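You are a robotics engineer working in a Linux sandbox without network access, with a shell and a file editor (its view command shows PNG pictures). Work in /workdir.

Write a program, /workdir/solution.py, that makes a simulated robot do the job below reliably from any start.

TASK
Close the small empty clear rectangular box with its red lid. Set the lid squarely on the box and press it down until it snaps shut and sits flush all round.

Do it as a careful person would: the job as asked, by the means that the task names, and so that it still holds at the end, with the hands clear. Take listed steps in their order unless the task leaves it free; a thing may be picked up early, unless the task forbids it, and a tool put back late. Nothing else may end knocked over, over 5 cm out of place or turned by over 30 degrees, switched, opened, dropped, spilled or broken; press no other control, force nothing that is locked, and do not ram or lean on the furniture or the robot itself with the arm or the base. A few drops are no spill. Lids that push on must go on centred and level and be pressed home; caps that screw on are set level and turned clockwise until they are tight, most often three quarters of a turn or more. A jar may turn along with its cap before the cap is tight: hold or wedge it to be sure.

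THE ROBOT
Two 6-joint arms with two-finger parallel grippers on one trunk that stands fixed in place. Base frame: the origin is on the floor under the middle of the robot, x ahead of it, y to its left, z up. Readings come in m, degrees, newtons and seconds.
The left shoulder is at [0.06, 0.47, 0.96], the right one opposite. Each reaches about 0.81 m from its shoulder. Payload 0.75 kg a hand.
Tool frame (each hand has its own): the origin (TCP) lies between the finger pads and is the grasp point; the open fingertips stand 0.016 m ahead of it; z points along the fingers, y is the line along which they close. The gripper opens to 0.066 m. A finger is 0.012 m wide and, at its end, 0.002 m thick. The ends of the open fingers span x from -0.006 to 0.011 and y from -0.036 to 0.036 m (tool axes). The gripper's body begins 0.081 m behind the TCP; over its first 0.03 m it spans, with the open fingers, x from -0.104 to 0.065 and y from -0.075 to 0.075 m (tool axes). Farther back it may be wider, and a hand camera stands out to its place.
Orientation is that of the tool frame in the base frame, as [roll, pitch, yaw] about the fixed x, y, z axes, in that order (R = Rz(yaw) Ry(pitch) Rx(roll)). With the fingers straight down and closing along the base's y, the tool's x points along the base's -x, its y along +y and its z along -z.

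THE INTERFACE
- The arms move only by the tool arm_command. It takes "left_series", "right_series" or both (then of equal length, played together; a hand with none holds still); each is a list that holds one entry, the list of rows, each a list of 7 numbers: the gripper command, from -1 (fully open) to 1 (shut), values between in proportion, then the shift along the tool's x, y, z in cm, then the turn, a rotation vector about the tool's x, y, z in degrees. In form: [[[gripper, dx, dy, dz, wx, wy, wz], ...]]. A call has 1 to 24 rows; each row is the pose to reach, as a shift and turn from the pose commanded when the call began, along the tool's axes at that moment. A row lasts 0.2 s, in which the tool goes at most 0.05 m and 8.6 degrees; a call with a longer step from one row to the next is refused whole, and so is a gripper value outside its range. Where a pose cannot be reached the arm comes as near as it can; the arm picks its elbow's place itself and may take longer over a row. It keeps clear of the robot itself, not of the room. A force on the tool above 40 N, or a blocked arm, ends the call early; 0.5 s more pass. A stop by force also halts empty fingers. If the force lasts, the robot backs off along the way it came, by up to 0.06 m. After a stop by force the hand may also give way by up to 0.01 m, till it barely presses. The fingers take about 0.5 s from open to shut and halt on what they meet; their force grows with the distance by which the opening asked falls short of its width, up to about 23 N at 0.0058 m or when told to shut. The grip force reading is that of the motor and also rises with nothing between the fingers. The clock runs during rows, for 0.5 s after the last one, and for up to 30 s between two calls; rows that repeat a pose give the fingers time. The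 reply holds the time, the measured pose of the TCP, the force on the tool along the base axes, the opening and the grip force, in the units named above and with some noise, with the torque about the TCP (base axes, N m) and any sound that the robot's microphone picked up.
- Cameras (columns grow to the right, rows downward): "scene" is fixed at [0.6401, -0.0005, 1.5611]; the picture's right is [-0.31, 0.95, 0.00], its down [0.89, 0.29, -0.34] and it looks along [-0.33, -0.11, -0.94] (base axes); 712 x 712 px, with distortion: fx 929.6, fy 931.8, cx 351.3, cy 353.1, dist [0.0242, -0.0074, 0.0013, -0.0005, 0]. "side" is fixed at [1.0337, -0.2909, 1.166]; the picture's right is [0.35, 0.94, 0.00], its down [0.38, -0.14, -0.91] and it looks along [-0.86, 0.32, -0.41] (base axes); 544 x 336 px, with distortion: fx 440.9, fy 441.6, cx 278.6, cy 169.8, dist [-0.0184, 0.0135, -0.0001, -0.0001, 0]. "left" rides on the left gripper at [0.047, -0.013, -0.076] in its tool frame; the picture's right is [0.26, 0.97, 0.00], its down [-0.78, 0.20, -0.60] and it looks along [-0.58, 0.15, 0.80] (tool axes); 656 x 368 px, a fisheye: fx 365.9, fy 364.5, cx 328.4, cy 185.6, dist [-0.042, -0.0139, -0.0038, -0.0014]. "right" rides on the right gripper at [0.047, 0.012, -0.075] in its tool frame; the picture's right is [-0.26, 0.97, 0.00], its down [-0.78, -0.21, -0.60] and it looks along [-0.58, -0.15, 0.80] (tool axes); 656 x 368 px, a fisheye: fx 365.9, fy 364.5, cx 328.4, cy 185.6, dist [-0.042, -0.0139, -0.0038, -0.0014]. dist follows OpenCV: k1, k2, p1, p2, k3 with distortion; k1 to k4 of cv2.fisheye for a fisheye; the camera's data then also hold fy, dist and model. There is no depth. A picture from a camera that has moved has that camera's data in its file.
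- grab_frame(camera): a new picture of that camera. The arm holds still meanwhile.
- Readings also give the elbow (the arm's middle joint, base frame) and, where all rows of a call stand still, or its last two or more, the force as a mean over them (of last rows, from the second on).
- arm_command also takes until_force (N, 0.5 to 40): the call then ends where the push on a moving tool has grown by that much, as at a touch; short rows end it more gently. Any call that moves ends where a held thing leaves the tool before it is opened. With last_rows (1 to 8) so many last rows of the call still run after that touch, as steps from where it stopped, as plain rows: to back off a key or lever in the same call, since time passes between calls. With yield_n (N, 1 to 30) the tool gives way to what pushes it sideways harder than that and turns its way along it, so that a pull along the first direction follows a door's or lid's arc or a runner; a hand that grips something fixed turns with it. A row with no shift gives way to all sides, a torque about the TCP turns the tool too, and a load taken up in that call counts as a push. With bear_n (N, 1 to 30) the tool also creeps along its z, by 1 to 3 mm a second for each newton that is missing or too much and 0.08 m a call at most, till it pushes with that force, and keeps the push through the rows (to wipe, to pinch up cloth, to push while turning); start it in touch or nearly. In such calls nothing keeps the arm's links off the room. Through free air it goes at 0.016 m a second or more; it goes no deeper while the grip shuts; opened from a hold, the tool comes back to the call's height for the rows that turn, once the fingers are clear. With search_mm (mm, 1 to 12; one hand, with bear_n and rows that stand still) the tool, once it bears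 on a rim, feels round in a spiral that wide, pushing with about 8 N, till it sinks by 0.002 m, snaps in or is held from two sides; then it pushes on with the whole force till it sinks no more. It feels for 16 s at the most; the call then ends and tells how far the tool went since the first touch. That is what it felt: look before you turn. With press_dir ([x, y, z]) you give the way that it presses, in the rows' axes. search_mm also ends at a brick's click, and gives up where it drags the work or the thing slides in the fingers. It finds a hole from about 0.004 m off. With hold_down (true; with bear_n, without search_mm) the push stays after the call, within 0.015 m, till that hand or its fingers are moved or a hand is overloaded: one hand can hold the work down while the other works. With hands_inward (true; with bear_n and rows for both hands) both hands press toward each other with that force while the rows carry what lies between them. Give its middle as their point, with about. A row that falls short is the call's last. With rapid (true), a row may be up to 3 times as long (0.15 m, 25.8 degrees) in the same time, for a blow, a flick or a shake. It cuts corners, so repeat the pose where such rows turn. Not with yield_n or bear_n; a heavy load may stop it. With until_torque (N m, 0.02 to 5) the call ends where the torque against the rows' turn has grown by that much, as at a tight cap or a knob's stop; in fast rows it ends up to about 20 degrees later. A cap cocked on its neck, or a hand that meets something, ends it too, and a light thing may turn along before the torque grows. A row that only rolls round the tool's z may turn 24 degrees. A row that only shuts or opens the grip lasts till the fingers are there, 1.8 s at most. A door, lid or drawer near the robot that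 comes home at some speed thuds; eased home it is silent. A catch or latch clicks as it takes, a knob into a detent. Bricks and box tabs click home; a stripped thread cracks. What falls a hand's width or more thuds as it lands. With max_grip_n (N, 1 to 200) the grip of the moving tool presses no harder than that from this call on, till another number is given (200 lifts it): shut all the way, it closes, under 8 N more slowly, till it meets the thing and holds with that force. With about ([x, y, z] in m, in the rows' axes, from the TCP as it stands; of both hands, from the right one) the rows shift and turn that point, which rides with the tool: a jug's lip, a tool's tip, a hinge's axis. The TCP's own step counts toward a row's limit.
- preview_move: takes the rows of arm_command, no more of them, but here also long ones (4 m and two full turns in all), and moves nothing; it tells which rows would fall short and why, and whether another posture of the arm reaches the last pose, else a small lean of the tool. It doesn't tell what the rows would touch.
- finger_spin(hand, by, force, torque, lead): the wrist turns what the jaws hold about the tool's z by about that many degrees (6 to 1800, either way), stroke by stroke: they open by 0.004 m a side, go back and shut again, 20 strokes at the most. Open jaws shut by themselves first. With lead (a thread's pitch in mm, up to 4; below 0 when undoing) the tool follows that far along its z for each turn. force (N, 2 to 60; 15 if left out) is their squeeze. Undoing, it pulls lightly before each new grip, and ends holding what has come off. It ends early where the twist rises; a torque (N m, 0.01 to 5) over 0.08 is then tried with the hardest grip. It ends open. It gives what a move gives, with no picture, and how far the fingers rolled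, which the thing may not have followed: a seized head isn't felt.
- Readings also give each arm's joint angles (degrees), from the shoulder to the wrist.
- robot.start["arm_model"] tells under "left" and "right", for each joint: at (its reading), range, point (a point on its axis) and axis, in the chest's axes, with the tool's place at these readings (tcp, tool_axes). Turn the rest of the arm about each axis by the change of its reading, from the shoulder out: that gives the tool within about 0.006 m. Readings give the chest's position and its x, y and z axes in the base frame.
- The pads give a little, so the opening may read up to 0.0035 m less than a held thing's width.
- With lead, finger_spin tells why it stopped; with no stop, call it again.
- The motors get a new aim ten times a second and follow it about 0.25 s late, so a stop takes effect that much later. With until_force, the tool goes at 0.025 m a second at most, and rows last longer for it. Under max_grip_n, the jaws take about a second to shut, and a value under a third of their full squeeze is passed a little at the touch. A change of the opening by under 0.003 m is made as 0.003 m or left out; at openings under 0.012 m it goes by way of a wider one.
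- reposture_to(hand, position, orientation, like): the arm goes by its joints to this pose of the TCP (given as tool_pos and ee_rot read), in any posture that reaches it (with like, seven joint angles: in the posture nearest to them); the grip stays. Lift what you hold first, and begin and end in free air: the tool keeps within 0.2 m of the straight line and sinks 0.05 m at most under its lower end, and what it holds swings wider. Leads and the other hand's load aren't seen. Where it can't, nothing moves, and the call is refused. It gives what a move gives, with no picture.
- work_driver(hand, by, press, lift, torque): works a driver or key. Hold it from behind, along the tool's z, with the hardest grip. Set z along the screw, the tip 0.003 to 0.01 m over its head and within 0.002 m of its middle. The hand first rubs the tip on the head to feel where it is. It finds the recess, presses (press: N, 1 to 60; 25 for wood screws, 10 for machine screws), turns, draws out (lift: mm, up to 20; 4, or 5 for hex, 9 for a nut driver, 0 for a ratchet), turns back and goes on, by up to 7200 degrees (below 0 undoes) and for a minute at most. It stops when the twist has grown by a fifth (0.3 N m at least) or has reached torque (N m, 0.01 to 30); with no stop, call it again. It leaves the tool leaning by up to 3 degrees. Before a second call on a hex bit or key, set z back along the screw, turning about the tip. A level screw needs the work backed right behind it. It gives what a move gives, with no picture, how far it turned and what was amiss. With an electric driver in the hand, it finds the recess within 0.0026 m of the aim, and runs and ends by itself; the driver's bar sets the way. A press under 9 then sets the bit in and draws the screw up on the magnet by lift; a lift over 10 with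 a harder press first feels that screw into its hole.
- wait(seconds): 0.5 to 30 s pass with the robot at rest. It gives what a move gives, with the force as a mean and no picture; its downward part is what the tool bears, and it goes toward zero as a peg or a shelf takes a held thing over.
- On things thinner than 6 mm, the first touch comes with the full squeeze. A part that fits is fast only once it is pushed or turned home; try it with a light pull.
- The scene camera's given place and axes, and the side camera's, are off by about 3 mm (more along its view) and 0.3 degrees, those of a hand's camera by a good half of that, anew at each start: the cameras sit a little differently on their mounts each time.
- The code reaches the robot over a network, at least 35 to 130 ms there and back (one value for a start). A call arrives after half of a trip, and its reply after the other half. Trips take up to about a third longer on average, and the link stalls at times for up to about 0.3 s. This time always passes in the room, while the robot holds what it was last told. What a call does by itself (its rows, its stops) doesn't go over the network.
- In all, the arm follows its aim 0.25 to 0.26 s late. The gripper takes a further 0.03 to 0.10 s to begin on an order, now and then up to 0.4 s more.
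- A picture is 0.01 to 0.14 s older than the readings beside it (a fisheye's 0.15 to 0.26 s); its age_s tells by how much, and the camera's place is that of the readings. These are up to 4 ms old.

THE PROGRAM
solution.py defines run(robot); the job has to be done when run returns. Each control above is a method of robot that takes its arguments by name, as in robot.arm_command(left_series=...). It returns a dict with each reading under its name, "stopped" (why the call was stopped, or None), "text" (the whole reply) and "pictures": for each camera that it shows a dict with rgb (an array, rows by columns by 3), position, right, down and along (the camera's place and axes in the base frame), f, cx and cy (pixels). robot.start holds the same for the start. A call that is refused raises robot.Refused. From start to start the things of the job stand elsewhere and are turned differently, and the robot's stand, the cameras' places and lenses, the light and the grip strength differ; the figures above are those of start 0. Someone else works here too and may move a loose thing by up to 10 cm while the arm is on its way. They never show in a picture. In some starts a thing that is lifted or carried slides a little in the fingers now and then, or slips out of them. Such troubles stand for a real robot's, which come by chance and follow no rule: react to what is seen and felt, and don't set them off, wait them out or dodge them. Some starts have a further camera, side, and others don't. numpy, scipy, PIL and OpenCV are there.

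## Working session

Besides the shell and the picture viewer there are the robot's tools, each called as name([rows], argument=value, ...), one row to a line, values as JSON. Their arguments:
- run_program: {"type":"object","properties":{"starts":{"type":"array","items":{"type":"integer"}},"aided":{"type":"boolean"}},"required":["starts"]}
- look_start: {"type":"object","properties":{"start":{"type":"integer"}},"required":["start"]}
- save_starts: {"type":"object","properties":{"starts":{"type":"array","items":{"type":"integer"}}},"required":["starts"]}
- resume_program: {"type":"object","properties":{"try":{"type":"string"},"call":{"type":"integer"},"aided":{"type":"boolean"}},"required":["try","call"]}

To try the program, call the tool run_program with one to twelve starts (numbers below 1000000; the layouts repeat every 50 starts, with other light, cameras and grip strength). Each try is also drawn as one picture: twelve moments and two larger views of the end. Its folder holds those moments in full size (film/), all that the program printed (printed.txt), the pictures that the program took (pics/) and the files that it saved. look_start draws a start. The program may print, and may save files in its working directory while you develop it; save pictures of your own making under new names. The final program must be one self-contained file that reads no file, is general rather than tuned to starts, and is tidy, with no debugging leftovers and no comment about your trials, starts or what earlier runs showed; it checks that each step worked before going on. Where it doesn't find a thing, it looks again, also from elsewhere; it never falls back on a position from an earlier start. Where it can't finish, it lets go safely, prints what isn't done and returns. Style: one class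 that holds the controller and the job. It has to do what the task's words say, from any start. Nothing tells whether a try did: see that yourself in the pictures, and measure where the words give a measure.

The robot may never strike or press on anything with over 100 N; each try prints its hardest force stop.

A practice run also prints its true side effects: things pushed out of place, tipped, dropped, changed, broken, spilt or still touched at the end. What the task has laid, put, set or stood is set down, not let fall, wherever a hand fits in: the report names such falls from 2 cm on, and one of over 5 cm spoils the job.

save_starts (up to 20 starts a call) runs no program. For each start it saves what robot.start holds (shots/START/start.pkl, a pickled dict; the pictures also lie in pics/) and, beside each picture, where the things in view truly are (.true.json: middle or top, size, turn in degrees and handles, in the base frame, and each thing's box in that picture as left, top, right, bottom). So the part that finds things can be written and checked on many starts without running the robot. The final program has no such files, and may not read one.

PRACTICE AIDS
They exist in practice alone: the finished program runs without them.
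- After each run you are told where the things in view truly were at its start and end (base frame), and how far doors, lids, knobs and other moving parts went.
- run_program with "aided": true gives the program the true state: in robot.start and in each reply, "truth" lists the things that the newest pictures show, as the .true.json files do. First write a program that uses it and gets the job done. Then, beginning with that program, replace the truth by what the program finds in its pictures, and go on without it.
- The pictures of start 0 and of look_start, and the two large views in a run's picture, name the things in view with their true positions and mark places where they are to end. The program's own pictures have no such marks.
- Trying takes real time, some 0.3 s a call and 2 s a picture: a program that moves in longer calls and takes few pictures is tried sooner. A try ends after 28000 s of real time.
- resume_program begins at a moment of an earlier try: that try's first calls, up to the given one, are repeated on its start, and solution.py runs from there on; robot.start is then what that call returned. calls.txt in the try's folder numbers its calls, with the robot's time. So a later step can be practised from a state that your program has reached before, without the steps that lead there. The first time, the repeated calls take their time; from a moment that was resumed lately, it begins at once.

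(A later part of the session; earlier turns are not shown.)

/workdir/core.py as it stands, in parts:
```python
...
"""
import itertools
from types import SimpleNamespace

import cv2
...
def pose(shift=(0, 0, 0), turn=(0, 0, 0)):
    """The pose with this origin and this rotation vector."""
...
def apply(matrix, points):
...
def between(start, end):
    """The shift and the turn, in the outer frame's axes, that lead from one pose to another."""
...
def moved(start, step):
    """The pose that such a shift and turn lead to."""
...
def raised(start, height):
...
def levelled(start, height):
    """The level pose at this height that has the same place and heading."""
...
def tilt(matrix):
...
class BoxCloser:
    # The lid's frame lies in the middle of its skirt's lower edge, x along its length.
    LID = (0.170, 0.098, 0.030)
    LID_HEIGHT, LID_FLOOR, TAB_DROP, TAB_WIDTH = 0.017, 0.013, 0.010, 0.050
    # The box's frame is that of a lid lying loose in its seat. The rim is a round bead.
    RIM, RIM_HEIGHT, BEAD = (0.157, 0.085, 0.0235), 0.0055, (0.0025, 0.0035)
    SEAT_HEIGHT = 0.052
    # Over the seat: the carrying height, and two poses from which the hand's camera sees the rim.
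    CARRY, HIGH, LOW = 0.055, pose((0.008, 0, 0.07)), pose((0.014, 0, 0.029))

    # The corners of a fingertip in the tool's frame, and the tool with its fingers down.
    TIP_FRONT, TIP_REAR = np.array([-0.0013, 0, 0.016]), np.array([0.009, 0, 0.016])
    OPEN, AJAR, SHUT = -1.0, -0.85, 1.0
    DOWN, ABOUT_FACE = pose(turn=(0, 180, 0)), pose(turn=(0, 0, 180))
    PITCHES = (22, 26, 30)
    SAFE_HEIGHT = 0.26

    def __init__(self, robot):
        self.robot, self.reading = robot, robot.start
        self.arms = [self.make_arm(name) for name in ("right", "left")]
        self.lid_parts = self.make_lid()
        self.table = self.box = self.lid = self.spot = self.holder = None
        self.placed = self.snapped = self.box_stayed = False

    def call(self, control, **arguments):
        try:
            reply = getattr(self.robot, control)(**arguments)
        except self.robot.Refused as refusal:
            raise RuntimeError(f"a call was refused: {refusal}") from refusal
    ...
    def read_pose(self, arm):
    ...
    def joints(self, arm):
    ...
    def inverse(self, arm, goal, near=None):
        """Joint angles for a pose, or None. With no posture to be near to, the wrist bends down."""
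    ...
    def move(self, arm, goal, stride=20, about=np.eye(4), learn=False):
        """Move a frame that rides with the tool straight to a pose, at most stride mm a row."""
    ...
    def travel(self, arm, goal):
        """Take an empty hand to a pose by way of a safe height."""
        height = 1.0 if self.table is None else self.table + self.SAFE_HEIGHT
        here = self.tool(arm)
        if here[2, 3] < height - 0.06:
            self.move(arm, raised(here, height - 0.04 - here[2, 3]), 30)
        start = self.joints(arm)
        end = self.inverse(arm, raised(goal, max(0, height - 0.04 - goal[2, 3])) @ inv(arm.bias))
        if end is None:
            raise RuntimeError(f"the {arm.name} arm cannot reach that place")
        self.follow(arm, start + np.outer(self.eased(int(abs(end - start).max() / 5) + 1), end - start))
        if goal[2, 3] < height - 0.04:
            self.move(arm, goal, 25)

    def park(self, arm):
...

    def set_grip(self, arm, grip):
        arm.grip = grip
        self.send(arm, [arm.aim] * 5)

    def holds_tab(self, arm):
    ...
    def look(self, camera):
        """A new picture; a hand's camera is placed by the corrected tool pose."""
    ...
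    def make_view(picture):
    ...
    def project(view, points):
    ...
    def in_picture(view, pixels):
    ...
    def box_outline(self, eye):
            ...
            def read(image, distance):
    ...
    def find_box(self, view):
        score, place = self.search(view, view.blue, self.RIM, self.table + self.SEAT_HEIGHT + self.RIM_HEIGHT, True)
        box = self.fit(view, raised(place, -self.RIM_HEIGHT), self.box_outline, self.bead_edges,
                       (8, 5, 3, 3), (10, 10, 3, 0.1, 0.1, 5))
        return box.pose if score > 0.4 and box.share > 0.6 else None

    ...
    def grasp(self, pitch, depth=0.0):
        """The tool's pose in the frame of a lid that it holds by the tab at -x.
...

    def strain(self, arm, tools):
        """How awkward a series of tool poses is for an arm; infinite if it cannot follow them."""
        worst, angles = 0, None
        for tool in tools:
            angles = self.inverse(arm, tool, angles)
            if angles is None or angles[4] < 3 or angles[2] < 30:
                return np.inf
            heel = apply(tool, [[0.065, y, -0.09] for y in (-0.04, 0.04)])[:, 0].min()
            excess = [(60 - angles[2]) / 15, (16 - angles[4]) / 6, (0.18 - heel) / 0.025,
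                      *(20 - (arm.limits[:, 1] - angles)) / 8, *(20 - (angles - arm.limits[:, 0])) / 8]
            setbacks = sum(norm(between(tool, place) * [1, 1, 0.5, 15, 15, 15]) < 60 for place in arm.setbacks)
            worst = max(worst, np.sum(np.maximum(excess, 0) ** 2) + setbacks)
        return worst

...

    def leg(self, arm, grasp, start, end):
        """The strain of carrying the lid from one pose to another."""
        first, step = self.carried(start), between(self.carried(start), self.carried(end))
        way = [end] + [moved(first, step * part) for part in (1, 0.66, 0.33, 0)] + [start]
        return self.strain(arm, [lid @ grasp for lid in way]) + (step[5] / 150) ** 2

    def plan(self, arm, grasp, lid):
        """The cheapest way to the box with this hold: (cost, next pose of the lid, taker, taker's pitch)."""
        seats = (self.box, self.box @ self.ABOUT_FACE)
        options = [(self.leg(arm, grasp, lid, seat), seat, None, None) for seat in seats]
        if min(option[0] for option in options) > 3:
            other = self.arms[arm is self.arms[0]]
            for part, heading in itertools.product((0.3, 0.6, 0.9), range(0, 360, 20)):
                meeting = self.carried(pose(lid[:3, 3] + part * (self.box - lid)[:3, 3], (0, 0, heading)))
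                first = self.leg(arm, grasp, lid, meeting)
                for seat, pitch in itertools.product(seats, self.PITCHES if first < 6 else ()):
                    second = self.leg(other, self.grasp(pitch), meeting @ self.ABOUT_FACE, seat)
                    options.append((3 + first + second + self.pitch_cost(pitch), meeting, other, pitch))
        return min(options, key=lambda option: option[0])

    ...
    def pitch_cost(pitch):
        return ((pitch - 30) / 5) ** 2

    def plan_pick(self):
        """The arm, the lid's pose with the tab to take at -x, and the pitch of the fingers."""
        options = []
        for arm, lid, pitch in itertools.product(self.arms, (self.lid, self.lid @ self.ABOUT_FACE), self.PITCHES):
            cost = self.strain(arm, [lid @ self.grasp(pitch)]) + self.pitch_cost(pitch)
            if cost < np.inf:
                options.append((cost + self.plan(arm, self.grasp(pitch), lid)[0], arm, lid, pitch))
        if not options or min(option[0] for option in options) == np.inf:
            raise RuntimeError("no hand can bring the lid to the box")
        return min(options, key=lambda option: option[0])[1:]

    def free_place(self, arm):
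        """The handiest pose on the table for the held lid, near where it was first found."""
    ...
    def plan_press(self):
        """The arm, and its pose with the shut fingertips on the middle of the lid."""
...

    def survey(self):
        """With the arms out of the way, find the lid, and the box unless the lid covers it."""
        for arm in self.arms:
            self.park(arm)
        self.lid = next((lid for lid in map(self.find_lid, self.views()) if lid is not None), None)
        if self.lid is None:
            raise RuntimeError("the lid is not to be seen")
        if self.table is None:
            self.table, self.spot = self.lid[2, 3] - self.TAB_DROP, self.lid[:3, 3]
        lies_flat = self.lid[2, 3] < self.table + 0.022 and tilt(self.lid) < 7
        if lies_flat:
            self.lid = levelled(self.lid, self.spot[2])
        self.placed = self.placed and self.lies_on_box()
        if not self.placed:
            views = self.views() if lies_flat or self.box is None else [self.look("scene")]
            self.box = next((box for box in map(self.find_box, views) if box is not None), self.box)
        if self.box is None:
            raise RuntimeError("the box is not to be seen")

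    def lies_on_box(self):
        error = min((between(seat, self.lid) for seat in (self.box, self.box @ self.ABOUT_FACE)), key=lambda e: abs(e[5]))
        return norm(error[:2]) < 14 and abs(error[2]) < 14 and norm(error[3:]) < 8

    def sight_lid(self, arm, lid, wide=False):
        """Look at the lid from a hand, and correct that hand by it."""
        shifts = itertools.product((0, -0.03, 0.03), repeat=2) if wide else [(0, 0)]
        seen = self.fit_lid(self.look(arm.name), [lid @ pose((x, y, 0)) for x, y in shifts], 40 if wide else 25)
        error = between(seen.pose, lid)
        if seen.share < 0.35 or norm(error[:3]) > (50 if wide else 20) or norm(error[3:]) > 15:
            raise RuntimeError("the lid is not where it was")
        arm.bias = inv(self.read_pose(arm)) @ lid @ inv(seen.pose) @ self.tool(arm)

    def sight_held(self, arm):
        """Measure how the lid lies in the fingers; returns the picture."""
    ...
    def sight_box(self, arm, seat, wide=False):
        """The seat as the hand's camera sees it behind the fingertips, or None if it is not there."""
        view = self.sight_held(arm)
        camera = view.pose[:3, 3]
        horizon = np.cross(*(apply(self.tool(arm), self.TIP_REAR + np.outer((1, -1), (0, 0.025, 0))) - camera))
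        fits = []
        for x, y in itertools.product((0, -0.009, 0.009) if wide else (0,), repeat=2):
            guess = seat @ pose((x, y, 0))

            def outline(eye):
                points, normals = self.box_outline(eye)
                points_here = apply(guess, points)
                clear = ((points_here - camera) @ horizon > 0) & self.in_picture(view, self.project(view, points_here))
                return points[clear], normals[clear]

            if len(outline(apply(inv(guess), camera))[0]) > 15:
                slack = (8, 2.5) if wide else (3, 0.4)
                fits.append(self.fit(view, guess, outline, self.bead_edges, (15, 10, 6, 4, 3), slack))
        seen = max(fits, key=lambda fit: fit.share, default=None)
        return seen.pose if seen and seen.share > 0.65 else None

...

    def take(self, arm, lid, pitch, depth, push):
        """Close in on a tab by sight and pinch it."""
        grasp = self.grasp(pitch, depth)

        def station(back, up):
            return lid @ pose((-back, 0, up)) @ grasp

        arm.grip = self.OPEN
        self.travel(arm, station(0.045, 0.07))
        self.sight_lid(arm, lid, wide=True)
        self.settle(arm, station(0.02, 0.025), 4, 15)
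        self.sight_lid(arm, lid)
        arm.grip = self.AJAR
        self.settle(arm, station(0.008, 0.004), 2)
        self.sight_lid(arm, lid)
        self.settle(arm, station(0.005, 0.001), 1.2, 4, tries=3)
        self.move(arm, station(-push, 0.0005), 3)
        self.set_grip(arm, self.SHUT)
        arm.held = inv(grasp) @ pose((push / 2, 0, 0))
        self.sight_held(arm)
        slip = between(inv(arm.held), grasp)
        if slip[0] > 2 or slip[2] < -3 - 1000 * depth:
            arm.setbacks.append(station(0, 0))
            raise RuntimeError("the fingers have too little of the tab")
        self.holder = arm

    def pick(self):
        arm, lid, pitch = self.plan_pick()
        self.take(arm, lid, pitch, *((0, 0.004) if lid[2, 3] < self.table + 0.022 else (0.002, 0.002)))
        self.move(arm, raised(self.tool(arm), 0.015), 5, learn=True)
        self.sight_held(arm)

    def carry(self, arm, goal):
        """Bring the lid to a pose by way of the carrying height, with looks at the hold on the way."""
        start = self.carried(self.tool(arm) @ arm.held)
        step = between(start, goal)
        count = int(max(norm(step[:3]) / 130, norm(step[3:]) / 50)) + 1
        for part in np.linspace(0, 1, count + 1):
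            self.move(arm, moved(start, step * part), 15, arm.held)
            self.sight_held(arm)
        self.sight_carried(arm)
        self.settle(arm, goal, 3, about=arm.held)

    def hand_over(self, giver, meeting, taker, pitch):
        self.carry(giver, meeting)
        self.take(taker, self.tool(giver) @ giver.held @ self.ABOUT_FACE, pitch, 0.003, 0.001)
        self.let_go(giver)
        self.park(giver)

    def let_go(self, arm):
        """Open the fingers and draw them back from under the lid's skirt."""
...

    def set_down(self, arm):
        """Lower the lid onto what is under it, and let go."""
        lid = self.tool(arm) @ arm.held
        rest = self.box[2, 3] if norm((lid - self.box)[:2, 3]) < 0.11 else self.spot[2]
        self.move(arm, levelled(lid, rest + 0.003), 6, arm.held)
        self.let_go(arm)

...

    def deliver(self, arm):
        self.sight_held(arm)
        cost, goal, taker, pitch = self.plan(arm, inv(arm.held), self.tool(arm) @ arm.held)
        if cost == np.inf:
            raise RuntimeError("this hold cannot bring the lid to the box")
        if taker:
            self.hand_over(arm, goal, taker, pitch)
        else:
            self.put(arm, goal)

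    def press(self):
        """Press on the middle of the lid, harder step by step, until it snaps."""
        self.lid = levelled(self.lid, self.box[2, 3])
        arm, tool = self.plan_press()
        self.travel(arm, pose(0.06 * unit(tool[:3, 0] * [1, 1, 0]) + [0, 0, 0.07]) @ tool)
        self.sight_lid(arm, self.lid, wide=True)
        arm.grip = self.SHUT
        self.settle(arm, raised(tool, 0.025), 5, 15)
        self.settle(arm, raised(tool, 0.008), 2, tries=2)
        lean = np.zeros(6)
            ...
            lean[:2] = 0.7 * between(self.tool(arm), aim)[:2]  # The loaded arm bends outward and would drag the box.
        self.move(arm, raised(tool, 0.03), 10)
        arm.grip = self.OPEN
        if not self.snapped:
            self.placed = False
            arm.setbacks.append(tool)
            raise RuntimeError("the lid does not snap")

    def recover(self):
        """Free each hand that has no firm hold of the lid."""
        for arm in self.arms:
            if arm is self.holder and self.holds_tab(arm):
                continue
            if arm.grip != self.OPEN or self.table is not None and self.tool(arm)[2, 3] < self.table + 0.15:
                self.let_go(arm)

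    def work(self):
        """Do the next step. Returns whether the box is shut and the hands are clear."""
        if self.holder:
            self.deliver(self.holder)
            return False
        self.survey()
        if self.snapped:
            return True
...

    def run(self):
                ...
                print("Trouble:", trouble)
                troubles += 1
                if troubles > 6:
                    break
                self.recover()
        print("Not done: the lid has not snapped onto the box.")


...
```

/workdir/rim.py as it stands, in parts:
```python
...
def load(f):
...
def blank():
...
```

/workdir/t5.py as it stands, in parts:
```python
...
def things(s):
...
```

```bash
cd /workdir; cat > t24.py <<'E'
from rim import *
b=blank(); d=pickle.load(open('shots/0/start.pkl','rb')); b.reading=d
def hover(a,h,l): return pose((a-0.085,0,h),(0,-l,0))@pose((0.085,0,0))
arm=SimpleNamespace(name='right'); v=b.make_view(d['pictures']['right']); mount=inv(b.read_pose(arm))@v.pose
for pitch in (22,30):
  for lean in (10,):
    for a,h in [(-0.03,0.07),(-0.03,0.06),(-0.02,0.06),(-0.02,0.055),(-0.01,0.055),(-0.01,0.05),(-0.008,0.045),(-0.008,0.04),(-0.008,0.035),(0,0.04),(0.0,0.032),(0.008,0.032),(0.016,0.03)]:
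        tool=hover(a,h,lean)@pose((0.002,0,0))@b.grasp(pitch); v.pose=tool@mount; cam=v.pose[:3,3]
        hor=np.cross(*(apply(tool,b.TIP_REAR+np.outer((1,-1),(0,0.025,0)))-cam))
        P,N=b.box_outline(cam); px=b.project(v,P); ok=((P-cam)@hor>0)&b.in_picture(v,px)
        sc=norm(b.project(v,P+N/1000)-px,axis=1); J=(np.c_[N,np.radians(1000*np.cross(P-[-0.08,0,0],N))]*sc[:,None])[ok]
        sd=np.sqrt(np.diag(inv(J.T@J+1e-4*np.eye(6))))*2
        near=P[:,0]<-0.07
        print(pitch,lean,a,h,'n',ok.sum(),'reach',round(1000*P[ok,0].max()+81),'top margin px',round(px[near,1].min()),'sd',sd)
E
python t24.py
```

```text
22 10 -0.03 0.07 n 44 reach 35 top margin px 44 sd [1.17 1.33 1.08 1.42 2.63 2.5 ]
22 10 -0.03 0.06 n 36 reach 23 top margin px 60 sd [1.36 1.87 1.21 2.58 4.96 4.22]
22 10 -0.02 0.06 n 42 reach 32 top margin px 44 sd [1.06 1.37 0.97 1.52 2.58 2.64]
22 10 -0.02 0.055 n 38 reach 26 top margin px 53 sd [1.11 1.63 0.98 2.04 3.31 3.41]
22 10 -0.01 0.055 n 44 reach 35 top margin px 37 sd [0.93 1.15 0.88 1.22 2.18 2.1 ]
22 10 -0.01 0.05 n 40 reach 29 top margin px 46 sd [0.96 1.39 0.87 1.61 2.57 2.73]
22 10 -0.008 0.045 n 36 reach 23 top margin px 52 sd [1.01 1.57 0.91 2.11 4.02 3.35]
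22 10 -0.008 0.04 n 32 reach 17 top margin px 62 sd [1.87 1.87 1.87 3.2  9.17 4.75]
22 10 -0.008 0.035 n 26 reach 9 top margin px 72 sd [22.79  4.31 20.93  9.99 69.19 13.63]
22 10 0 0.04 n 36 reach 23 top margin px 47 sd [0.91 1.46 0.82 1.96 3.72 3.05]
22 10 0.0 0.032 n 28 reach 12 top margin px 64 sd [ 7.66  2.49  7.73  5.88 31.47  7.98]
22 10 0.008 0.032 n 34 reach 20 top margin px 48 sd [0.89 1.46 0.83 2.12 4.78 3.16]
22 10 0.016 0.03 n 38 reach 26 top margin px 35 sd [0.7  1.17 0.65 1.41 2.29 2.21]
30 10 -0.03 0.07 n 64 reach 65 top margin px 22 sd [1.07 0.62 0.88 0.53 1.27 0.83]
30 10 -0.03 0.06 n 52 reach 47 top margin px 39 sd [1.11 0.94 0.83 0.64 1.58 1.51]
30 10 -0.02 0.06 n 58 reach 56 top margin px 26 sd [0.97 0.7  0.78 0.52 1.29 1.02]
30 10 -0.02 0.055 n 52 reach 47 top margin px 35 sd [0.99 0.89 0.75 0.61 1.45 1.41]
30 10 -0.01 0.055 n 58 reach 56 top margin px 20 sd [0.85 0.66 0.71 0.5  1.18 0.96]
30 10 -0.01 0.05 n 52 reach 47 top margin px 30 sd [0.87 0.83 0.68 0.58 1.33 1.32]
30 10 -0.008 0.045 n 46 reach 38 top margin px 37 sd [0.88 1.1  0.66 0.8  1.53 1.92]
30 10 -0.008 0.04 n 40 reach 29 top margin px 48 sd [0.94 1.53 0.66 1.25 1.96 2.96]
30 10 -0.008 0.035 n 34 reach 20 top margin px 60 sd [1.32 1.96 0.89 2.02 4.5  4.36]
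30 10 0 0.04 n 46 reach 38 top margin px 35 sd [0.79 1.04 0.6  0.74 1.4  1.78]
30 10 0.0 0.032 n 36 reach 23 top margin px 55 sd [0.93 1.68 0.63 1.53 2.82 3.42]
30 10 0.008 0.032 n 42 reach 32 top margin px 40 sd [0.74 1.21 0.54 0.91 1.48 2.17]
30 10 0.016 0.03 n 44 reach 35 top margin px 30 sd [0.64 1.01 0.49 0.75 1.26 1.73]
```

```bash
cd /workdir; cp core.py core_v2.py; cat > ed1.py <<'E'
s=open('core.py').read()
def rep(a,b):
    global s
    assert s.count(a)==1,(s.count(a),a); s=s.replace(a,b)
def block(start,end,new):
    global s
    i=s.index(start); j=s.index(end,i); s=s[:i]+new+s[j:]
rep('import itertools\n','import itertools\nfrom contextlib import suppress\n')
block('    # Over the seat: the carrying','    # The corners of a fingertip','''    # The lid is carried, and its held end hooked over the rim, with its far end raised by this angle.
    LEAN = 10

''')
rep('''    SAFE_HEIGHT = 0.26
''','''    SAFE_HEIGHT = 0.26
    # The hand's camera, and the (x, z) that it has to stay ahead of or above: the robot's own platform.
    LENS, PLATFORM = np.array([0.047, 0, -0.075]), (0.195, 0.845)
    HAND = np.array([(x, side * y, z) for side in (1, -1) for x, y, z in (
        (0.009, 0.036, 0.016), (0.015, 0.05, -0.03), (0.02, 0.075, -0.081), (0.065, 0.03, -0.081), (-0.104, 0.03, -0.081))])
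''')
rep('''        height = 1.0 if self.table is None else self.table + self.SAFE_HEIGHT
        here = self.tool(arm)
        if here[2, 3] < height - 0.06:
            self.move(arm, raised(here, height - 0.04 - here[2, 3]), 30)
        start = self.joints(arm)
        end = self.inverse(arm, raised(goal, max(0, height - 0.04 - goal[2, 3])) @ inv(arm.bias))
''','''        height = 0.96 if self.table is None else self.table + self.SAFE_HEIGHT
        arm.bias, here = np.eye(4), self.read_pose(arm)
        if here[2, 3] < height - 0.02:
            self.move(arm, raised(here, height - here[2, 3]), 30)
        start, end = self.joints(arm), self.inverse(arm, raised(goal, max(0, height - goal[2, 3])))
''')
rep('if goal[2, 3] < height - 0.04:','if goal[2, 3] < height:')
rep('SAFE_HEIGHT = 0.26','SAFE_HEIGHT = 0.22')
rep('''                       (8, 5, 3, 3), (10, 10, 3, 0.1, 0.1, 5))
        return box.pose if score > 0.4 and box.share > 0.6 else None''','''                       (8, 5, 3, 3), (15, 5) if view.fisheye else (10, 10, 3, 0.1, 0.1, 5))
        return levelled(box.pose, self.table + self.SEAT_HEIGHT) if score > 0.4 and box.share > 0.6 else None''')
block('    def strain(self','    def plan(self','''    def hover(self, ahead, height, lean=LEAN):
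        """The lid's pose in the box's frame, with the held end so far ahead of its place and above it."""
        end = self.LID[0] / 2
        return pose((ahead - end, 0, height), (0, -lean, 0)) @ pose((end, 0, 0))

    def carried(self, lid):
        return levelled(lid, self.box[2, 3] + 0.07) @ pose(turn=(0, -self.LEAN, 0))

    def strain(self, arm, tools):
        """How awkward a series of tool poses is for an arm; infinite if it cannot follow them."""
        worst, angles = 0, None
        for tool in tools:
            angles = self.inverse(arm, tool, angles)
            ahead, above = apply(tool, self.LENS)[::2] - self.PLATFORM
            room = ahead + max(above, 0)
            if angles is None or angles[4] < 3 or angles[2] < 30 or room < 0:
                return np.inf
            excess = [(60 - angles[2]) / 15, (16 - angles[4]) / 6, (0.025 - room) / 0.012,
                      *(20 - (arm.limits[:, 1] - angles)) / 8, *(20 - (angles - arm.limits[:, 0])) / 8]
            setbacks = sum(norm(between(tool, place) * [1, 1, 0.5, 15, 15, 15]) < 60 for place in arm.setbacks)
            worst = max(worst, np.sum(np.maximum(excess, 0) ** 2) + 2 * setbacks)
        return worst

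    def bumps(self, tool):
        """Whether the open hand at this pose would meet the table or the box."""
        hand = apply(tool, self.HAND)
        in_box = np.all(abs(apply(inv(self.box), hand)) < [self.RIM[0] / 2, self.RIM[1] / 2 + 0.01, self.SEAT_HEIGHT], 1)
        return hand[:, 2].min() < self.table - 0.008 or (in_box & (hand[:, 2] < self.box[2, 3] + 0.01)).any()

    def leg(self, arm, grasp, start, end):
        """The strain of carrying the lid from one pose to others."""
        first, step = self.carried(start), between(self.carried(start), self.carried(end[0]))
        way = [*end] + [moved(first, step * part) for part in (1, 0.66, 0.33, 0)] + [start]
        return self.strain(arm, [lid @ grasp for lid in way]) + (step[5] / 150) ** 2

''')
rep('''        options = [(self.leg(arm, grasp, lid, seat), seat, None, None) for seat in seats]
''','''        hook = self.hover(-0.008, 0.007)
        options = [(self.leg(arm, grasp, lid, seat, seat @ hook), seat, None, None) for seat in seats]
''')
rep('meeting @ self.ABOUT_FACE, seat)','meeting @ self.ABOUT_FACE, seat, seat @ hook)')
rep('def leg(self, arm, grasp, start, end):','def leg(self, arm, grasp, start, *ends):')
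rep('self.carried(end[0]))\n        way = [*end] + [moved(first, step * part) for part in (1, 0.66, 0.33, 0)] + [start]','self.carried(ends[0]))\n        way = [*ends, *(moved(first, step * part) for part in (1, 0.66, 0.33, 0)), start]')
rep('''            cost = self.strain(arm, [lid @ self.grasp(pitch)]) + self.pitch_cost(pitch)
''','''            tools = [lid @ pose((-back, 0, up)) @ self.grasp(pitch) for back, up in ((0, 0), (0.02, 0.025), (0.04, 0.07))]
            cost = self.strain(arm, tools) + self.pitch_cost(pitch) + 20 * any(map(self.bumps, tools))
''')
block('    def survey(self','    def lies_on_box','''    def survey(self):
        """With the arms out of the way, find the lid, and the box unless the lid covers it."""
        self.park_arms()
        for_lid, for_box = itertools.tee(self.views())
        self.lid = next((lid for lid in map(self.find_lid, for_lid) if lid is not None), None)
        if self.lid is None:
            raise RuntimeError("the lid is not to be seen")
        if self.table is None:
            self.table, self.spot = self.lid[2, 3] - self.TAB_DROP, self.lid[:3, 3]
        lies_flat = self.lid[2, 3] < self.table + 0.022 and tilt(self.lid) < 7
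        if lies_flat:
            self.lid = levelled(self.lid, self.spot[2])
        self.placed = self.placed and self.lies_on_box()
        if not self.placed:
            views = for_box if lies_flat or self.box is None else [next(for_box)]
            self.box = next((box for box in map(self.find_box, views) if box is not None), self.box)
        if self.box is None:
            raise RuntimeError("the box is not to be seen")
        self.park_arms()

''')
rep('''    def set_grip(self''','''    def park_arms(self):
        for arm in self.arms:
            self.park(arm)

    def set_grip(self''')
rep('norm(error[:3]) > (50 if wide else 20) or norm(error[3:]) > 15','norm(error[:3]) > (45 if wide else 20) or norm(error[3:]) > 14')
rep('slack = (8, 2.5) if wide else (3, 0.4)','slack = (8, 4) if wide else (3, 0.7)')
block('    def take(self','    def carry(self','''    def take(self, arm, lid, pitch, depth, push):
        """Close in on a tab by sight, feel forward for the skirt and pinch the tab."""
        grasp = self.grasp(pitch, depth)

        def station(back, up):
            return lid @ pose((-back, 0, up)) @ grasp

        arm.grip = self.OPEN
        arm.setbacks.append(station(0, 0))
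        self.travel(arm, station(0.04, 0.07))
        self.sight_lid(arm, lid, wide=True)
        self.settle(arm, station(0.02, 0.025), 4, 15)
        self.sight_lid(arm, lid)
        for least in (0.0828, 0.0832, 0.084):
            self.set_grip(arm, self.AJAR)
            self.settle(arm, station(0.009, 0.006), 2)
            self.sight_lid(arm, lid)
            self.settle(arm, station(0.005, 0.0035), 1.2, 4, tries=3)
            self.move(arm, station(0.003 - push, 0.003), 3)
            self.move(arm, station(-push, -0.0005), 3)
            self.set_grip(arm, self.SHUT)
            arm.held = inv(grasp) @ pose((-0.002, 0, 0))
            with suppress(RuntimeError):
                self.sight_held(arm)
                corner = apply(inv(arm.held), self.TIP_FRONT)
                if corner[0] > -least and -0.011 < corner[2] < -0.003:
                    arm.setbacks.pop()
                    self.holder = arm
                    return
                lid = self.tool(arm) @ arm.held
            push += 0.001
        raise RuntimeError("the fingers get too little of the tab")

    def pick(self):
        arm, lid, pitch = self.plan_pick()
        self.take(arm, lid, pitch, *((0, 0.006) if lid[2, 3] < self.table + 0.022 else (0.002, 0.004)))
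        self.move(arm, raised(self.tool(arm), 0.015), 5, learn=True)

''')
rep('@ self.ABOUT_FACE, pitch, 0.003, 0.001)','@ self.ABOUT_FACE, pitch, 0.002, 0.003)')
block('    def set_down(self','    def deliver(self','''    def take_aside(self, arm):
        self.carry(arm, self.carried(self.free_place(arm)))

    def set_down(self, arm):
        """Lower the lid onto what is under it, and let go."""
        lid = self.tool(arm) @ arm.held
        rest = self.box[2, 3] if norm((lid - self.box)[:2, 3]) < 0.11 else self.spot[2]
        self.move(arm, levelled(lid, rest + 0.002), 6, arm.held)
        self.let_go(arm)

    def find_box_again(self, arm):
        """Take the lid aside, out of the scene camera's way; lay it down if that is not enough."""
        self.take_aside(arm)
        box = self.find_box(self.look("scene"))
        if box is None:
            self.set_down(arm)
        else:
            self.box_stayed = min(norm(between(self.box, seat)) for seat in (box, box @ self.ABOUT_FACE)) < 4
            self.box = box

    def put(self, arm, seat):
        """Line the lid up over the box, hook its held end over the rim, lower its far end and let go.

        The fingertips reach in under the skirt, so they have to pass the rim from behind.
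        """
        def settle(ahead, height, tolerance, stride):
            end = pose((-self.LID[0] / 2, 0, 0))
            self.settle(arm, seat @ self.hover(ahead, height) @ end, tolerance, stride, arm.held @ end, 3)

        self.carry(arm, seat @ self.hover(-0.015, 0.056))
        for first in (True, False):
            seen = self.sight_box(arm, seat, wide=first)
            if seen is not None:
                seat = seen
            elif not self.box_stayed:
                return self.find_box_again(arm)
            if first:
                settle(0, 0.04, 3, 10)
        settle(-0.008, 0.023, 2, 6)
        self.box, self.placed, self.box_stayed = levelled(seat, self.box[2, 3]), True, False
        settle(-0.008, 0.007, 2.5, 4)
        self.move(arm, seat @ self.hover(0.004, 0.002), 3, arm.held)
        self.move(arm, seat @ self.hover(0.003, 0.002, -1), 6, arm.held)
        return self.let_go(arm)

''')
rep('''        self.lid = levelled(self.lid, self.box[2, 3])
        arm, tool = self.plan_press()
''','''        self.lid, self.placed = levelled(self.lid, self.box[2, 3]), False
        arm, tool = self.plan_press()
''')
rep('''        self.move(arm, raised(tool, 0.03), 10)
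        arm.grip = self.OPEN
        if not self.snapped:
            self.placed = False
            arm.setbacks.append(tool)
''','''        self.move(arm, raised(tool, 0.03), 10)
        arm.grip = self.OPEN
        if not self.snapped:
            arm.setbacks.append(tool)
''')
rep('self.placed = self.placed and self.lies_on_box()','self.placed = (self.placed or self.snapped) and self.lies_on_box()')
block('    def recover(self','    def work(self','''    def recover(self):
        """Free the hands. A lid that is still held is laid back on the table."""
        for arm in sorted(self.arms, key=lambda arm: arm is self.holder):
            if arm is self.holder and self.holds_tab(arm) and not self.placed:
                with suppress(RuntimeError):
                    self.take_aside(arm)
                with suppress(RuntimeError):
                    self.set_down(arm)
            with suppress(RuntimeError):
                if arm.grip != self.OPEN:
                    self.let_go(arm)
            with suppress(RuntimeError):
                self.park(arm)

''')
rep('''                troubles += 1
                if troubles > 6:
                    break
                self.recover()
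''','''                troubles += 1
                if troubles > 8:
                    break
                self.recover()
        self.recover()
''')
open('core.py','w').write(s)
E
python ed1.py && python t23.py | cut -c1-200
```

```text
0 lid [ 0.601 -0.177] 45 box [ 0.519 -0.037] -63 sh [ 0.06 -0.47  0.96] right 30 4.3 -> 100 ('left', 30, array([ 0.53, -0.05])) True
1 lid [ 0.53  -0.177] 45 box [ 0.439 -0.046] 126 sh [ 0.06 -0.47  0.96] right 26 1.7 -> 126 None True
2 lid [ 0.46  -0.177] 45 box [0.453 0.059] -142 sh [ 0.06 -0.47  0.96] right 22 2.2 -> 38 None True
3 lid [ 0.53  -0.177] 45 box [0.397 0.04 ] -22 sh [ 0.06 -0.47  0.96] right 26 4.6 -> 120 ('left', 30, array([ 0.49, -0.11])) True
4 lid [ 0.53  -0.177] 45 box [0.434 0.05 ] 34 sh [ 0.06 -0.47  0.96] right 22 0.3 -> 34 None True
5 lid [ 0.495 -0.141] 45 box [ 0.396 -0.027] -31 sh [ 0.06 -0.47  0.96] right 22 2.3 -> -31 None True
6 lid [ 0.53  -0.177] 45 box [0.438 0.038] 132 sh [ 0.06 -0.47  0.96] right 26 10.2 -> 80 ('left', 22, array([0.45, 0.02])) TrueTraceback (most recent call last):
  File "/workdir/t23.py", line 9, in <module>
    arm,l,pitch=b.plan_pick(); c,g,tk,p2=b.plan(arm,b.grasp(pitch),l)
                ~~~~~~~~~~~^^
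  File "/workdir/core.py", line 567, in plan_pick
    raise RuntimeError("no hand can bring the lid to the box")
RuntimeError: no hand can bring the lid to the box
```

```bash
cd /workdir; cat > t25.py <<'E'
from dev import *; from t5 import things
import sys
class R:
    Refused=Exception
    def __init__(s,d): s.start=d
s=int(sys.argv[1])
d=pickle.load(open(f'shots/{s}/start.pkl','rb')); b=BoxCloser(R(d)); th=things(s)
L=pose([*th['lid']['centre'][:2],0.73],[0,0,th['lid']['yaw']]); B=pose([*th['sample box']['centre'][:2],0.772],[0,0,th['sample box']['yaw']])
b.table=0.72; b.lid,b.box=L,B
hd=lambda T:round(np.degrees(np.arctan2(T[1,0],T[0,0])))
for arm in b.arms:
  for nm,T in (('lid',L),('box',B@b.hover(-0.008,0.007))):
    for f in (np.eye(4),b.ABOUT_FACE):
      for p in (10,16,22,30):
        X=(L@f if nm=='lid' else B@f@b.hover(-0.008,0.007)); t=X@b.grasp(p); q=b.inverse(arm,t)
        w=norm(apply(t@inv(arm.home),arm.points[4])-arm.points[1])
        print(arm.name,nm,hd(X),p,None if q is None else np.round(q),'wrist',round(w,3),'lens',np.round(apply(t,b.LENS),3),round(b.strain(arm,[t]),1))
print(b.arms[0].points,b.arms[0].home)
E
python t25.py 7
```

```text
right lid 180 10 [  42.   58.   58.    7.   71. -141.] wrist 0.555 lens [ 0.498 -0.1    0.803] 1.0
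right lid 180 16 [  40.   63.   50.   10.   80. -143.] wrist 0.571 lens [ 0.505 -0.1    0.797] 2.9
right lid 180 22 [  39.   68.   39.   14.   90. -143.] wrist 0.588 lens [ 0.512 -0.1    0.79 ] 7.2
right lid 180 30 None wrist 0.609 lens [ 0.52 -0.1   0.78] inf
right lid 0 10 [ 66.  35. 107. -16.  35.  79.] wrist 0.407 lens [ 0.202 -0.1    0.803] 2.2
right lid 0 16 [ 68.  35. 109. -28.  33.  91.] wrist 0.399 lens [ 0.195 -0.1    0.797] inf
right lid 0 22 [ 71.  35. 111. -40.  34. 105.] wrist 0.392 lens [ 0.188 -0.1    0.79 ] inf
right lid 0 30 [ 75.  36. 112. -54.  36. 121.] wrist 0.386 lens [ 0.18 -0.1   0.78] inf
right box -106 10 None wrist 0.811 lens [0.392 0.271 0.84 ] inf
right box -106 16 None wrist 0.83 lens [0.394 0.277 0.833] inf
right box -106 22 None wrist 0.85 lens [0.395 0.282 0.825] inf
right box -106 30 None wrist 0.874 lens [0.397 0.288 0.813] inf
right box 74 10 [ 60.  41.  85.   8.  35. -20.] wrist 0.484 lens [ 0.3   -0.051  0.84 ] 0
right box 74 16 [ 60.  39.  91.  14.  26. -26.] wrist 0.465 lens [ 0.298 -0.057  0.833] 0
right box 74 22 [ 59.  37.  96.  28.  17. -39.] wrist 0.446 lens [ 0.297 -0.062  0.825] 0
right box 74 30 [ 58.  36. 103.  79.  10. -91.] wrist 0.423 lens [ 0.295 -0.068  0.813] 0.9
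left lid 180 10 None wrist 0.705 lens [ 0.498 -0.1    0.803] inf
left lid 180 16 None wrist 0.717 lens [ 0.505 -0.1    0.797] inf
left lid 180 22 None wrist 0.73 lens [ 0.512 -0.1    0.79 ] inf
left lid 180 30 None wrist 0.748 lens [ 0.52 -0.1   0.78] inf
left lid 0 10 None wrist 0.595 lens [ 0.202 -0.1    0.803] inf
left lid 0 16 [ 76.  68.  38. -16.  70.  81.] wrist 0.589 lens [ 0.195 -0.1    0.797] inf
left lid 0 22 [ 78.  67.  41. -23.  68.  86.] wrist 0.585 lens [ 0.188 -0.1    0.79 ] inf
left lid 0 30 [ 80.  67.  44. -32.  67.  93.] wrist 0.581 lens [ 0.18 -0.1   0.78] inf
left box -106 10 None wrist 0.388 lens [0.392 0.271 0.84 ] inf
left box -106 16 None wrist 0.383 lens [0.394 0.277 0.833] inf
left box -106 22 None wrist 0.379 lens [0.395 0.282 0.825] inf
left box -106 30 None wrist 0.377 lens [0.397 0.288 0.813] inf
left box 74 10 [ 65.  59.  49. -13.  88. 141.] wrist 0.573 lens [ 0.3   -0.051  0.84 ] 1.7
left box 74 16 [ 66.  64.  39. -16.  97. 141.] wrist 0.588 lens [ 0.298 -0.057  0.833] 5.2
left box 74 22 None wrist 0.603 lens [ 0.297 -0.062  0.825] inf
left box 74 30 None wrist 0.622 lens [ 0.295 -0.068  0.813] inf
[[ 0.0599 -0.4699  0.9119]
 [ 0.0599 -0.4699  0.96  ]
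 [ 0.1629 -0.3325  1.2131]
 [ 0.2825 -0.1729  1.1993]
 [ 0.3424 -0.093   1.1924]
 [ 0.3416 -0.094   1.0877]] [[-1.     -0.0007 -0.0064  0.341 ]
 [-0.0007  1.     -0.0092 -0.0949]
 [ 0.0064 -0.0092 -0.9999  0.9927]
 [ 0.      0.      0.      1.    ]]
```

```bash
cd /workdir; for r in runs/01[3-6]*; do echo "## $r"; grep -v '^$' $r/printed.txt | awk '/^== take/{print substr($0,1,140); n=0} /held: tip/{n++; if(n==1||n==3||n==6) print}' ; done
```

```text
## runs/013_start3
== take call 3 t 6.1 right [ 0.5301 -0.1816  0.7249] rpy [ 0.   0.  45.1] 30 0 0.004
  held: tip front [-80.9  -0.1  -5.6] rot [  0.4 -31.   -0.3] gap 0.0489
  held: tip front [-80.2   0.6  -5.9] rot [  0.  -31.1  -0.4] gap 0.0489
== take call 24 t 41.5 left [ 0.49   -0.1132  0.821 ] rpy [ -0.2   0.  -59.9] 30 0.003 0.001
  held: tip front [-80.2  -0.3  -9.8] rot [ -0.2 -30.   -0.2] gap 0.0489
  held: tip front [-80.6   1.1  -9.7] rot [ -0.5 -30.4  -0.3] gap 0.0489
## runs/014_start2
## runs/015_start3
## runs/016_start12
== take call 4 t 5.8 right [ 0.5322 -0.1074  0.7271] rpy [ 0.  0. 45.] 26 0 0.004
  held: tip front [-83.6   0.6  -5.9] rot [ -0.5 -26.4  -2.8] gap 0.049
  held: tip front [-83.5   0.3  -5.9] rot [ -0.4 -26.9  -2.9] gap 0.049
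  held: tip front [-82.7   0.3  -6.1] rot [ -0.5 -27.   -3. ] gap 0.049
## runs/016_start2
== take call 4 t 6.0 right [ 0.4628 -0.1818  0.7336] rpy [ 0.   0.  44.8] 30 0 0.004
  held: tip front [-83.5   0.7  -5.2] rot [ -0.2 -29.2  -1. ] gap 0.0486
  held: tip front [-83.5   0.5  -5.1] rot [ -0.1 -29.4  -1. ] gap 0.0486
== take call 25 t 38.3 right [ 0.4355 -0.1944  0.7336] rpy [ 0.   0.  50.3] 30 0 0.004
  held: tip front [-79.3   0.1  -4.3] rot [ -0.6 -29.7  -0.2] gap 0.0486
  held: tip front [-79.3   0.1  -4.3] rot [ -0.7 -29.5  -0.2] gap 0.0486
  held: tip front [-79.2  -0.   -4.4] rot [ -0.3 -31.5   0.1] gap 0.0486
== take call 89 t 139.0 right [0.4602 0.0545 0.7815] rpy [-8.6 -1.4 38.7] 30 0.002 0.002
  held: tip front [-78.4   0.1  -6.8] rot [ -0.7 -30.8  -1.3] gap 0.049
  held: tip front [-78.7   0.2  -6.8] rot [ -0.9 -31.   -1.4] gap 0.049
  held: tip front [-78.7   0.1  -6.5] rot [ -0.4 -30.1  -0.8] gap 0.049
== take call 125 t 191.1 right [0.467  0.0587 0.7849] rpy [-5.9  7.5 39.1] 30 0.002 0.002
  held: tip front [-81.9   0.4  -6.4] rot [  0.2 -29.9  -0.1] gap 0.0486
  held: tip front [-81.9   0.4  -6.8] rot [  0.1 -29.9   0. ] gap 0.0486
  held: tip front [-82.1   0.4  -6.2] rot [  0.4 -29.8   0.3] gap 0.0486
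== take call 188 t 287.1 right [0.4645 0.0488 0.7816] rpy [-8.3 -1.1 39.6] 30 0.002 0.002
  held: tip front [-80.6   0.2  -8. ] rot [ -1.2 -31.1  -1.5] gap 0.0486
  held: tip front [-80.7   0.3  -8.1] rot [ -1.3 -31.   -1.5] gap 0.0486
  held: tip front [-80.8   0.4  -7.6] rot [ -0.4 -29.6  -0.7] gap 0.0486
== take call 226 t 341.1 right [0.4724 0.0545 0.7864] rpy [-5.5  7.2 39.3] 30 0.002 0.002
  held: tip front [-79.5   0.5  -5.6] rot [  0.1 -30.2  -0.3] gap 0.0486
  held: tip front [-79.5   0.5  -5.5] rot [  0.  -30.2  -0.3] gap 0.0486
  held: tip front [-79.6   0.3  -5.1] rot [  0.3 -30.1   0. ] gap 0.0486
## runs/016_start5
== take call 4 t 6.2 right [ 0.4974 -0.1381  0.7328] rpy [ 0.   0.  45.2] 22 0 0.004
  held: tip front [-82.6   0.6  -4.6] rot [  0.1 -21.9  -1.1] gap 0.0486
  held: tip front [-81.4   0.2  -5.3] rot [  0.2 -23.2  -1.3] gap 0.0486
  held: tip front [-81.8   0.3  -5.7] rot [  0.4 -23.3  -1.2] gap 0.0486
== take call 74 t 115.0 left [ 0.3948 -0.0149  0.7792] rpy [ -0.6  -4.2 -30.2] 30 0.002 0.002
  held: tip front [-79.1  -0.2  -6. ] rot [ -0.2 -30.1  -0.1] gap 0.0486
  held: tip front [-79.1  -0.2  -6.8] rot [ -0.3 -30.1   0. ] gap 0.0486
  held: tip front [-78.4  -0.1  -6.4] rot [ -0.2 -30.3  -0.1] gap 0.0486
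## runs/016_start7
== take call 4 t 6.1 right [ 0.3549 -0.1036  0.7272] rpy [ 0.   0.  -0.1] 30 0 0.004
== take call 13 t 28.3 right [ 0.3551 -0.1037  0.7272] rpy [ 0.  0. -0.] 30 0 0.004
== take call 22 t 49.8 right [ 0.3547 -0.1035  0.7272] rpy [ 0.   0.  -0.1] 30 0 0.004
== take call 31 t 71.2 right [ 0.355  -0.1036  0.7272] rpy [ 0.   0.  -0.1] 30 0 0.004
== take call 40 t 92.6 right [ 0.3549 -0.1036  0.7272] rpy [ 0.   0.  -0.1] 30 0 0.004
== take call 49 t 113.9 right [ 0.3548 -0.1035  0.7272] rpy [ 0.   0.  -0.1] 30 0 0.004
== take call 58 t 135.3 right [ 0.355  -0.1036  0.7272] rpy [ 0.   0.  -0.1] 30 0 0.004
```

```bash
cd /workdir; cat > edlib.py <<'E'
s=open('core.py').read()
def rep(a,b):
    global s
    assert s.count(a)==1,(s.count(a),a); s=s.replace(a,b)
def block(start,end,new):
    global s
    i=s.index(start); j=s.index(end,i); s=s[:i]+new+s[j:]
def save(): open('core.py','w').write(s)
E
cat > ed2.py <<'E'
from edlib import *
rep('PITCHES = (22, 26, 30)','PITCHES = (14, 18, 22, 26, 30)')
rep('return ((pitch - 30) / 5) ** 2','return ((pitch - 28) / 8) ** 2')
rep('for back, up in ((0, 0), (0.02, 0.025), (0.04, 0.07))]','for back, up in ((0, 0), (0.015, 0.025), (pitch / 750, 0.07))]')
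rep('station(0.04, 0.07)','station(pitch / 750, 0.07)')
rep('station(0.02, 0.025)','station(0.015, 0.025)')
save()
E
python ed2.py && time python t23.py | cut -c1-200 | sed 's/sh \[[^]]*\]//'
```

```text
0 lid [ 0.601 -0.177] 45 box [ 0.519 -0.037] -63  right 26 4.4 -> 100 ('left', 30, array([ 0.53, -0.05])) True
1 lid [ 0.53  -0.177] 45 box [ 0.439 -0.046] 126  right 22 1.3 -> 126 None True
2 lid [ 0.46  -0.177] 45 box [0.453 0.059] -142  right 18 0.4 -> 38 None True
3 lid [ 0.53  -0.177] 45 box [0.397 0.04 ] -22  right 22 3.6 -> 100 ('left', 26, array([ 0.45, -0.05])) True
4 lid [ 0.53  -0.177] 45 box [0.434 0.05 ] 34  right 22 0.3 -> 34 None True
5 lid [ 0.495 -0.141] 45 box [ 0.396 -0.027] -31  right 22 2.3 -> -31 None True
6 lid [ 0.53  -0.177] 45 box [0.438 0.038] 132  right 22 5.5 -> 80 ('left', 18, array([0.45, 0.02])) True
7 lid [ 0.35 -0.1 ] 180 box [0.346 0.11 ] -106  right 14 5.5 -> 74 None True
8 lid [ 0.53  -0.177] 45 box [0.395 0.025] -36  right 22 3.8 -> 100 ('left', 22, array([ 0.45, -0.06])) True
9 lid [ 0.495 -0.141] 45 box [0.367 0.142] 69  right 22 0.4 -> 69 None True
10 lid [ 0.495 -0.141] 45 box [0.346 0.156] -89  right 22 0.5 -> 91 None True
11 lid [ 0.53  -0.106] 45 box [0.355 0.127] -87  right 22 0.1 -> 93 None True
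12 lid [ 0.53  -0.106] 45 box [0.371 0.052] -78  right 22 0.1 -> 102 None True
13 lid [ 0.53  -0.106] 45 box [0.395 0.043] -139  right 22 0.0 -> 41 None TrueTraceback (most recent call last):
  File "/workdir/t23.py", line 9, in <module>
    arm,l,pitch=b.plan_pick(); c,g,tk,p2=b.plan(arm,b.grasp(pitch),l)
                ~~~~~~~~~~~^^
  File "/workdir/core.py", line 567, in plan_pick
    raise RuntimeError("no hand can bring the lid to the box")
RuntimeError: no hand can bring the lid to the box

real	0m30.396s
user	0m30.369s
sys	0m0.087s
```

```bash
cd /workdir; python t25.py 14 | head -32; python mont.py v/a.png 3 600 shots/14/pics/000_scene.png shots/25/pics/000_scene.png shots/28/pics/000_scene.png
```

```text
right lid -180 10 [  42.   58.   58.    7.   71. -141.] wrist 0.555 lens [ 0.498 -0.1    0.803] 1.0
right lid -180 16 [  40.   63.   50.   10.   80. -143.] wrist 0.571 lens [ 0.505 -0.1    0.797] 2.9
right lid -180 22 [  39.   68.   39.   14.   90. -143.] wrist 0.588 lens [ 0.512 -0.1    0.79 ] 7.1
right lid -180 30 None wrist 0.609 lens [ 0.52 -0.1   0.78] inf
right lid 0 10 [ 66.  35. 107. -16.  35.  79.] wrist 0.407 lens [ 0.202 -0.1    0.803] 2.2
right lid 0 16 [ 68.  35. 109. -28.  33.  91.] wrist 0.399 lens [ 0.195 -0.1    0.797] inf
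right lid 0 22 [ 71.  35. 111. -40.  34. 105.] wrist 0.392 lens [ 0.188 -0.1    0.79 ] inf
right lid 0 30 [ 75.  36. 112. -54.  36. 121.] wrist 0.386 lens [ 0.18 -0.1   0.78] inf
right box -12 10 [ 79.  68.  30. -20.  83.  94.] wrist 0.598 lens [0.172 0.117 0.84 ] inf
right box -12 16 [ 81.  69.  30. -26.  83.  96.] wrist 0.598 lens [0.166 0.118 0.833] inf
right box -12 22 None wrist 0.599 lens [0.161 0.119 0.825] inf
right box -12 30 None wrist 0.602 lens [0.155 0.121 0.813] inf
right box 168 10 None wrist 0.678 lens [0.5   0.047 0.84 ] inf
right box 168 16 None wrist 0.688 lens [0.506 0.046 0.833] inf
right box 168 22 None wrist 0.698 lens [0.511 0.045 0.825] inf
right box 168 30 None wrist 0.711 lens [0.517 0.043 0.813] inf
left lid -180 10 None wrist 0.704 lens [ 0.498 -0.1    0.803] inf
left lid -180 16 None wrist 0.717 lens [ 0.505 -0.1    0.797] inf
left lid -180 22 None wrist 0.73 lens [ 0.512 -0.1    0.79 ] inf
left lid -180 30 None wrist 0.748 lens [ 0.52 -0.1   0.78] inf
left lid 0 10 None wrist 0.594 lens [ 0.202 -0.1    0.803] inf
left lid 0 16 [ 76.  68.  38. -16.  70.  81.] wrist 0.589 lens [ 0.195 -0.1    0.797] inf
left lid 0 22 [ 78.  67.  42. -23.  68.  86.] wrist 0.585 lens [ 0.188 -0.1    0.79 ] inf
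left lid 0 30 [ 80.  67.  45. -32.  67.  93.] wrist 0.58 lens [ 0.18 -0.1   0.78] inf
left box -12 10 [ 72.  25. 116. -33.  33.  87.] wrist 0.372 lens [0.172 0.117 0.84 ] inf
left box -12 16 [ 75.  25. 118. -46.  33. 101.] wrist 0.362 lens [0.166 0.118 0.833] inf
left box -12 22 [ 78.  26. 120. -58.  35. 115.] wrist 0.353 lens [0.161 0.119 0.825] inf
left box -12 30 [ 81.  28. 122. -72.  39. 131.] wrist 0.345 lens [0.155 0.121 0.813] inf
left box 168 10 None wrist 0.609 lens [0.5   0.047 0.84 ] inf
left box 168 16 None wrist 0.626 lens [0.506 0.046 0.833] inf
left box 168 22 None wrist 0.643 lens [0.511 0.045 0.825] inf
left box 168 30 None wrist 0.664 lens [0.517 0.043 0.813] inf
```

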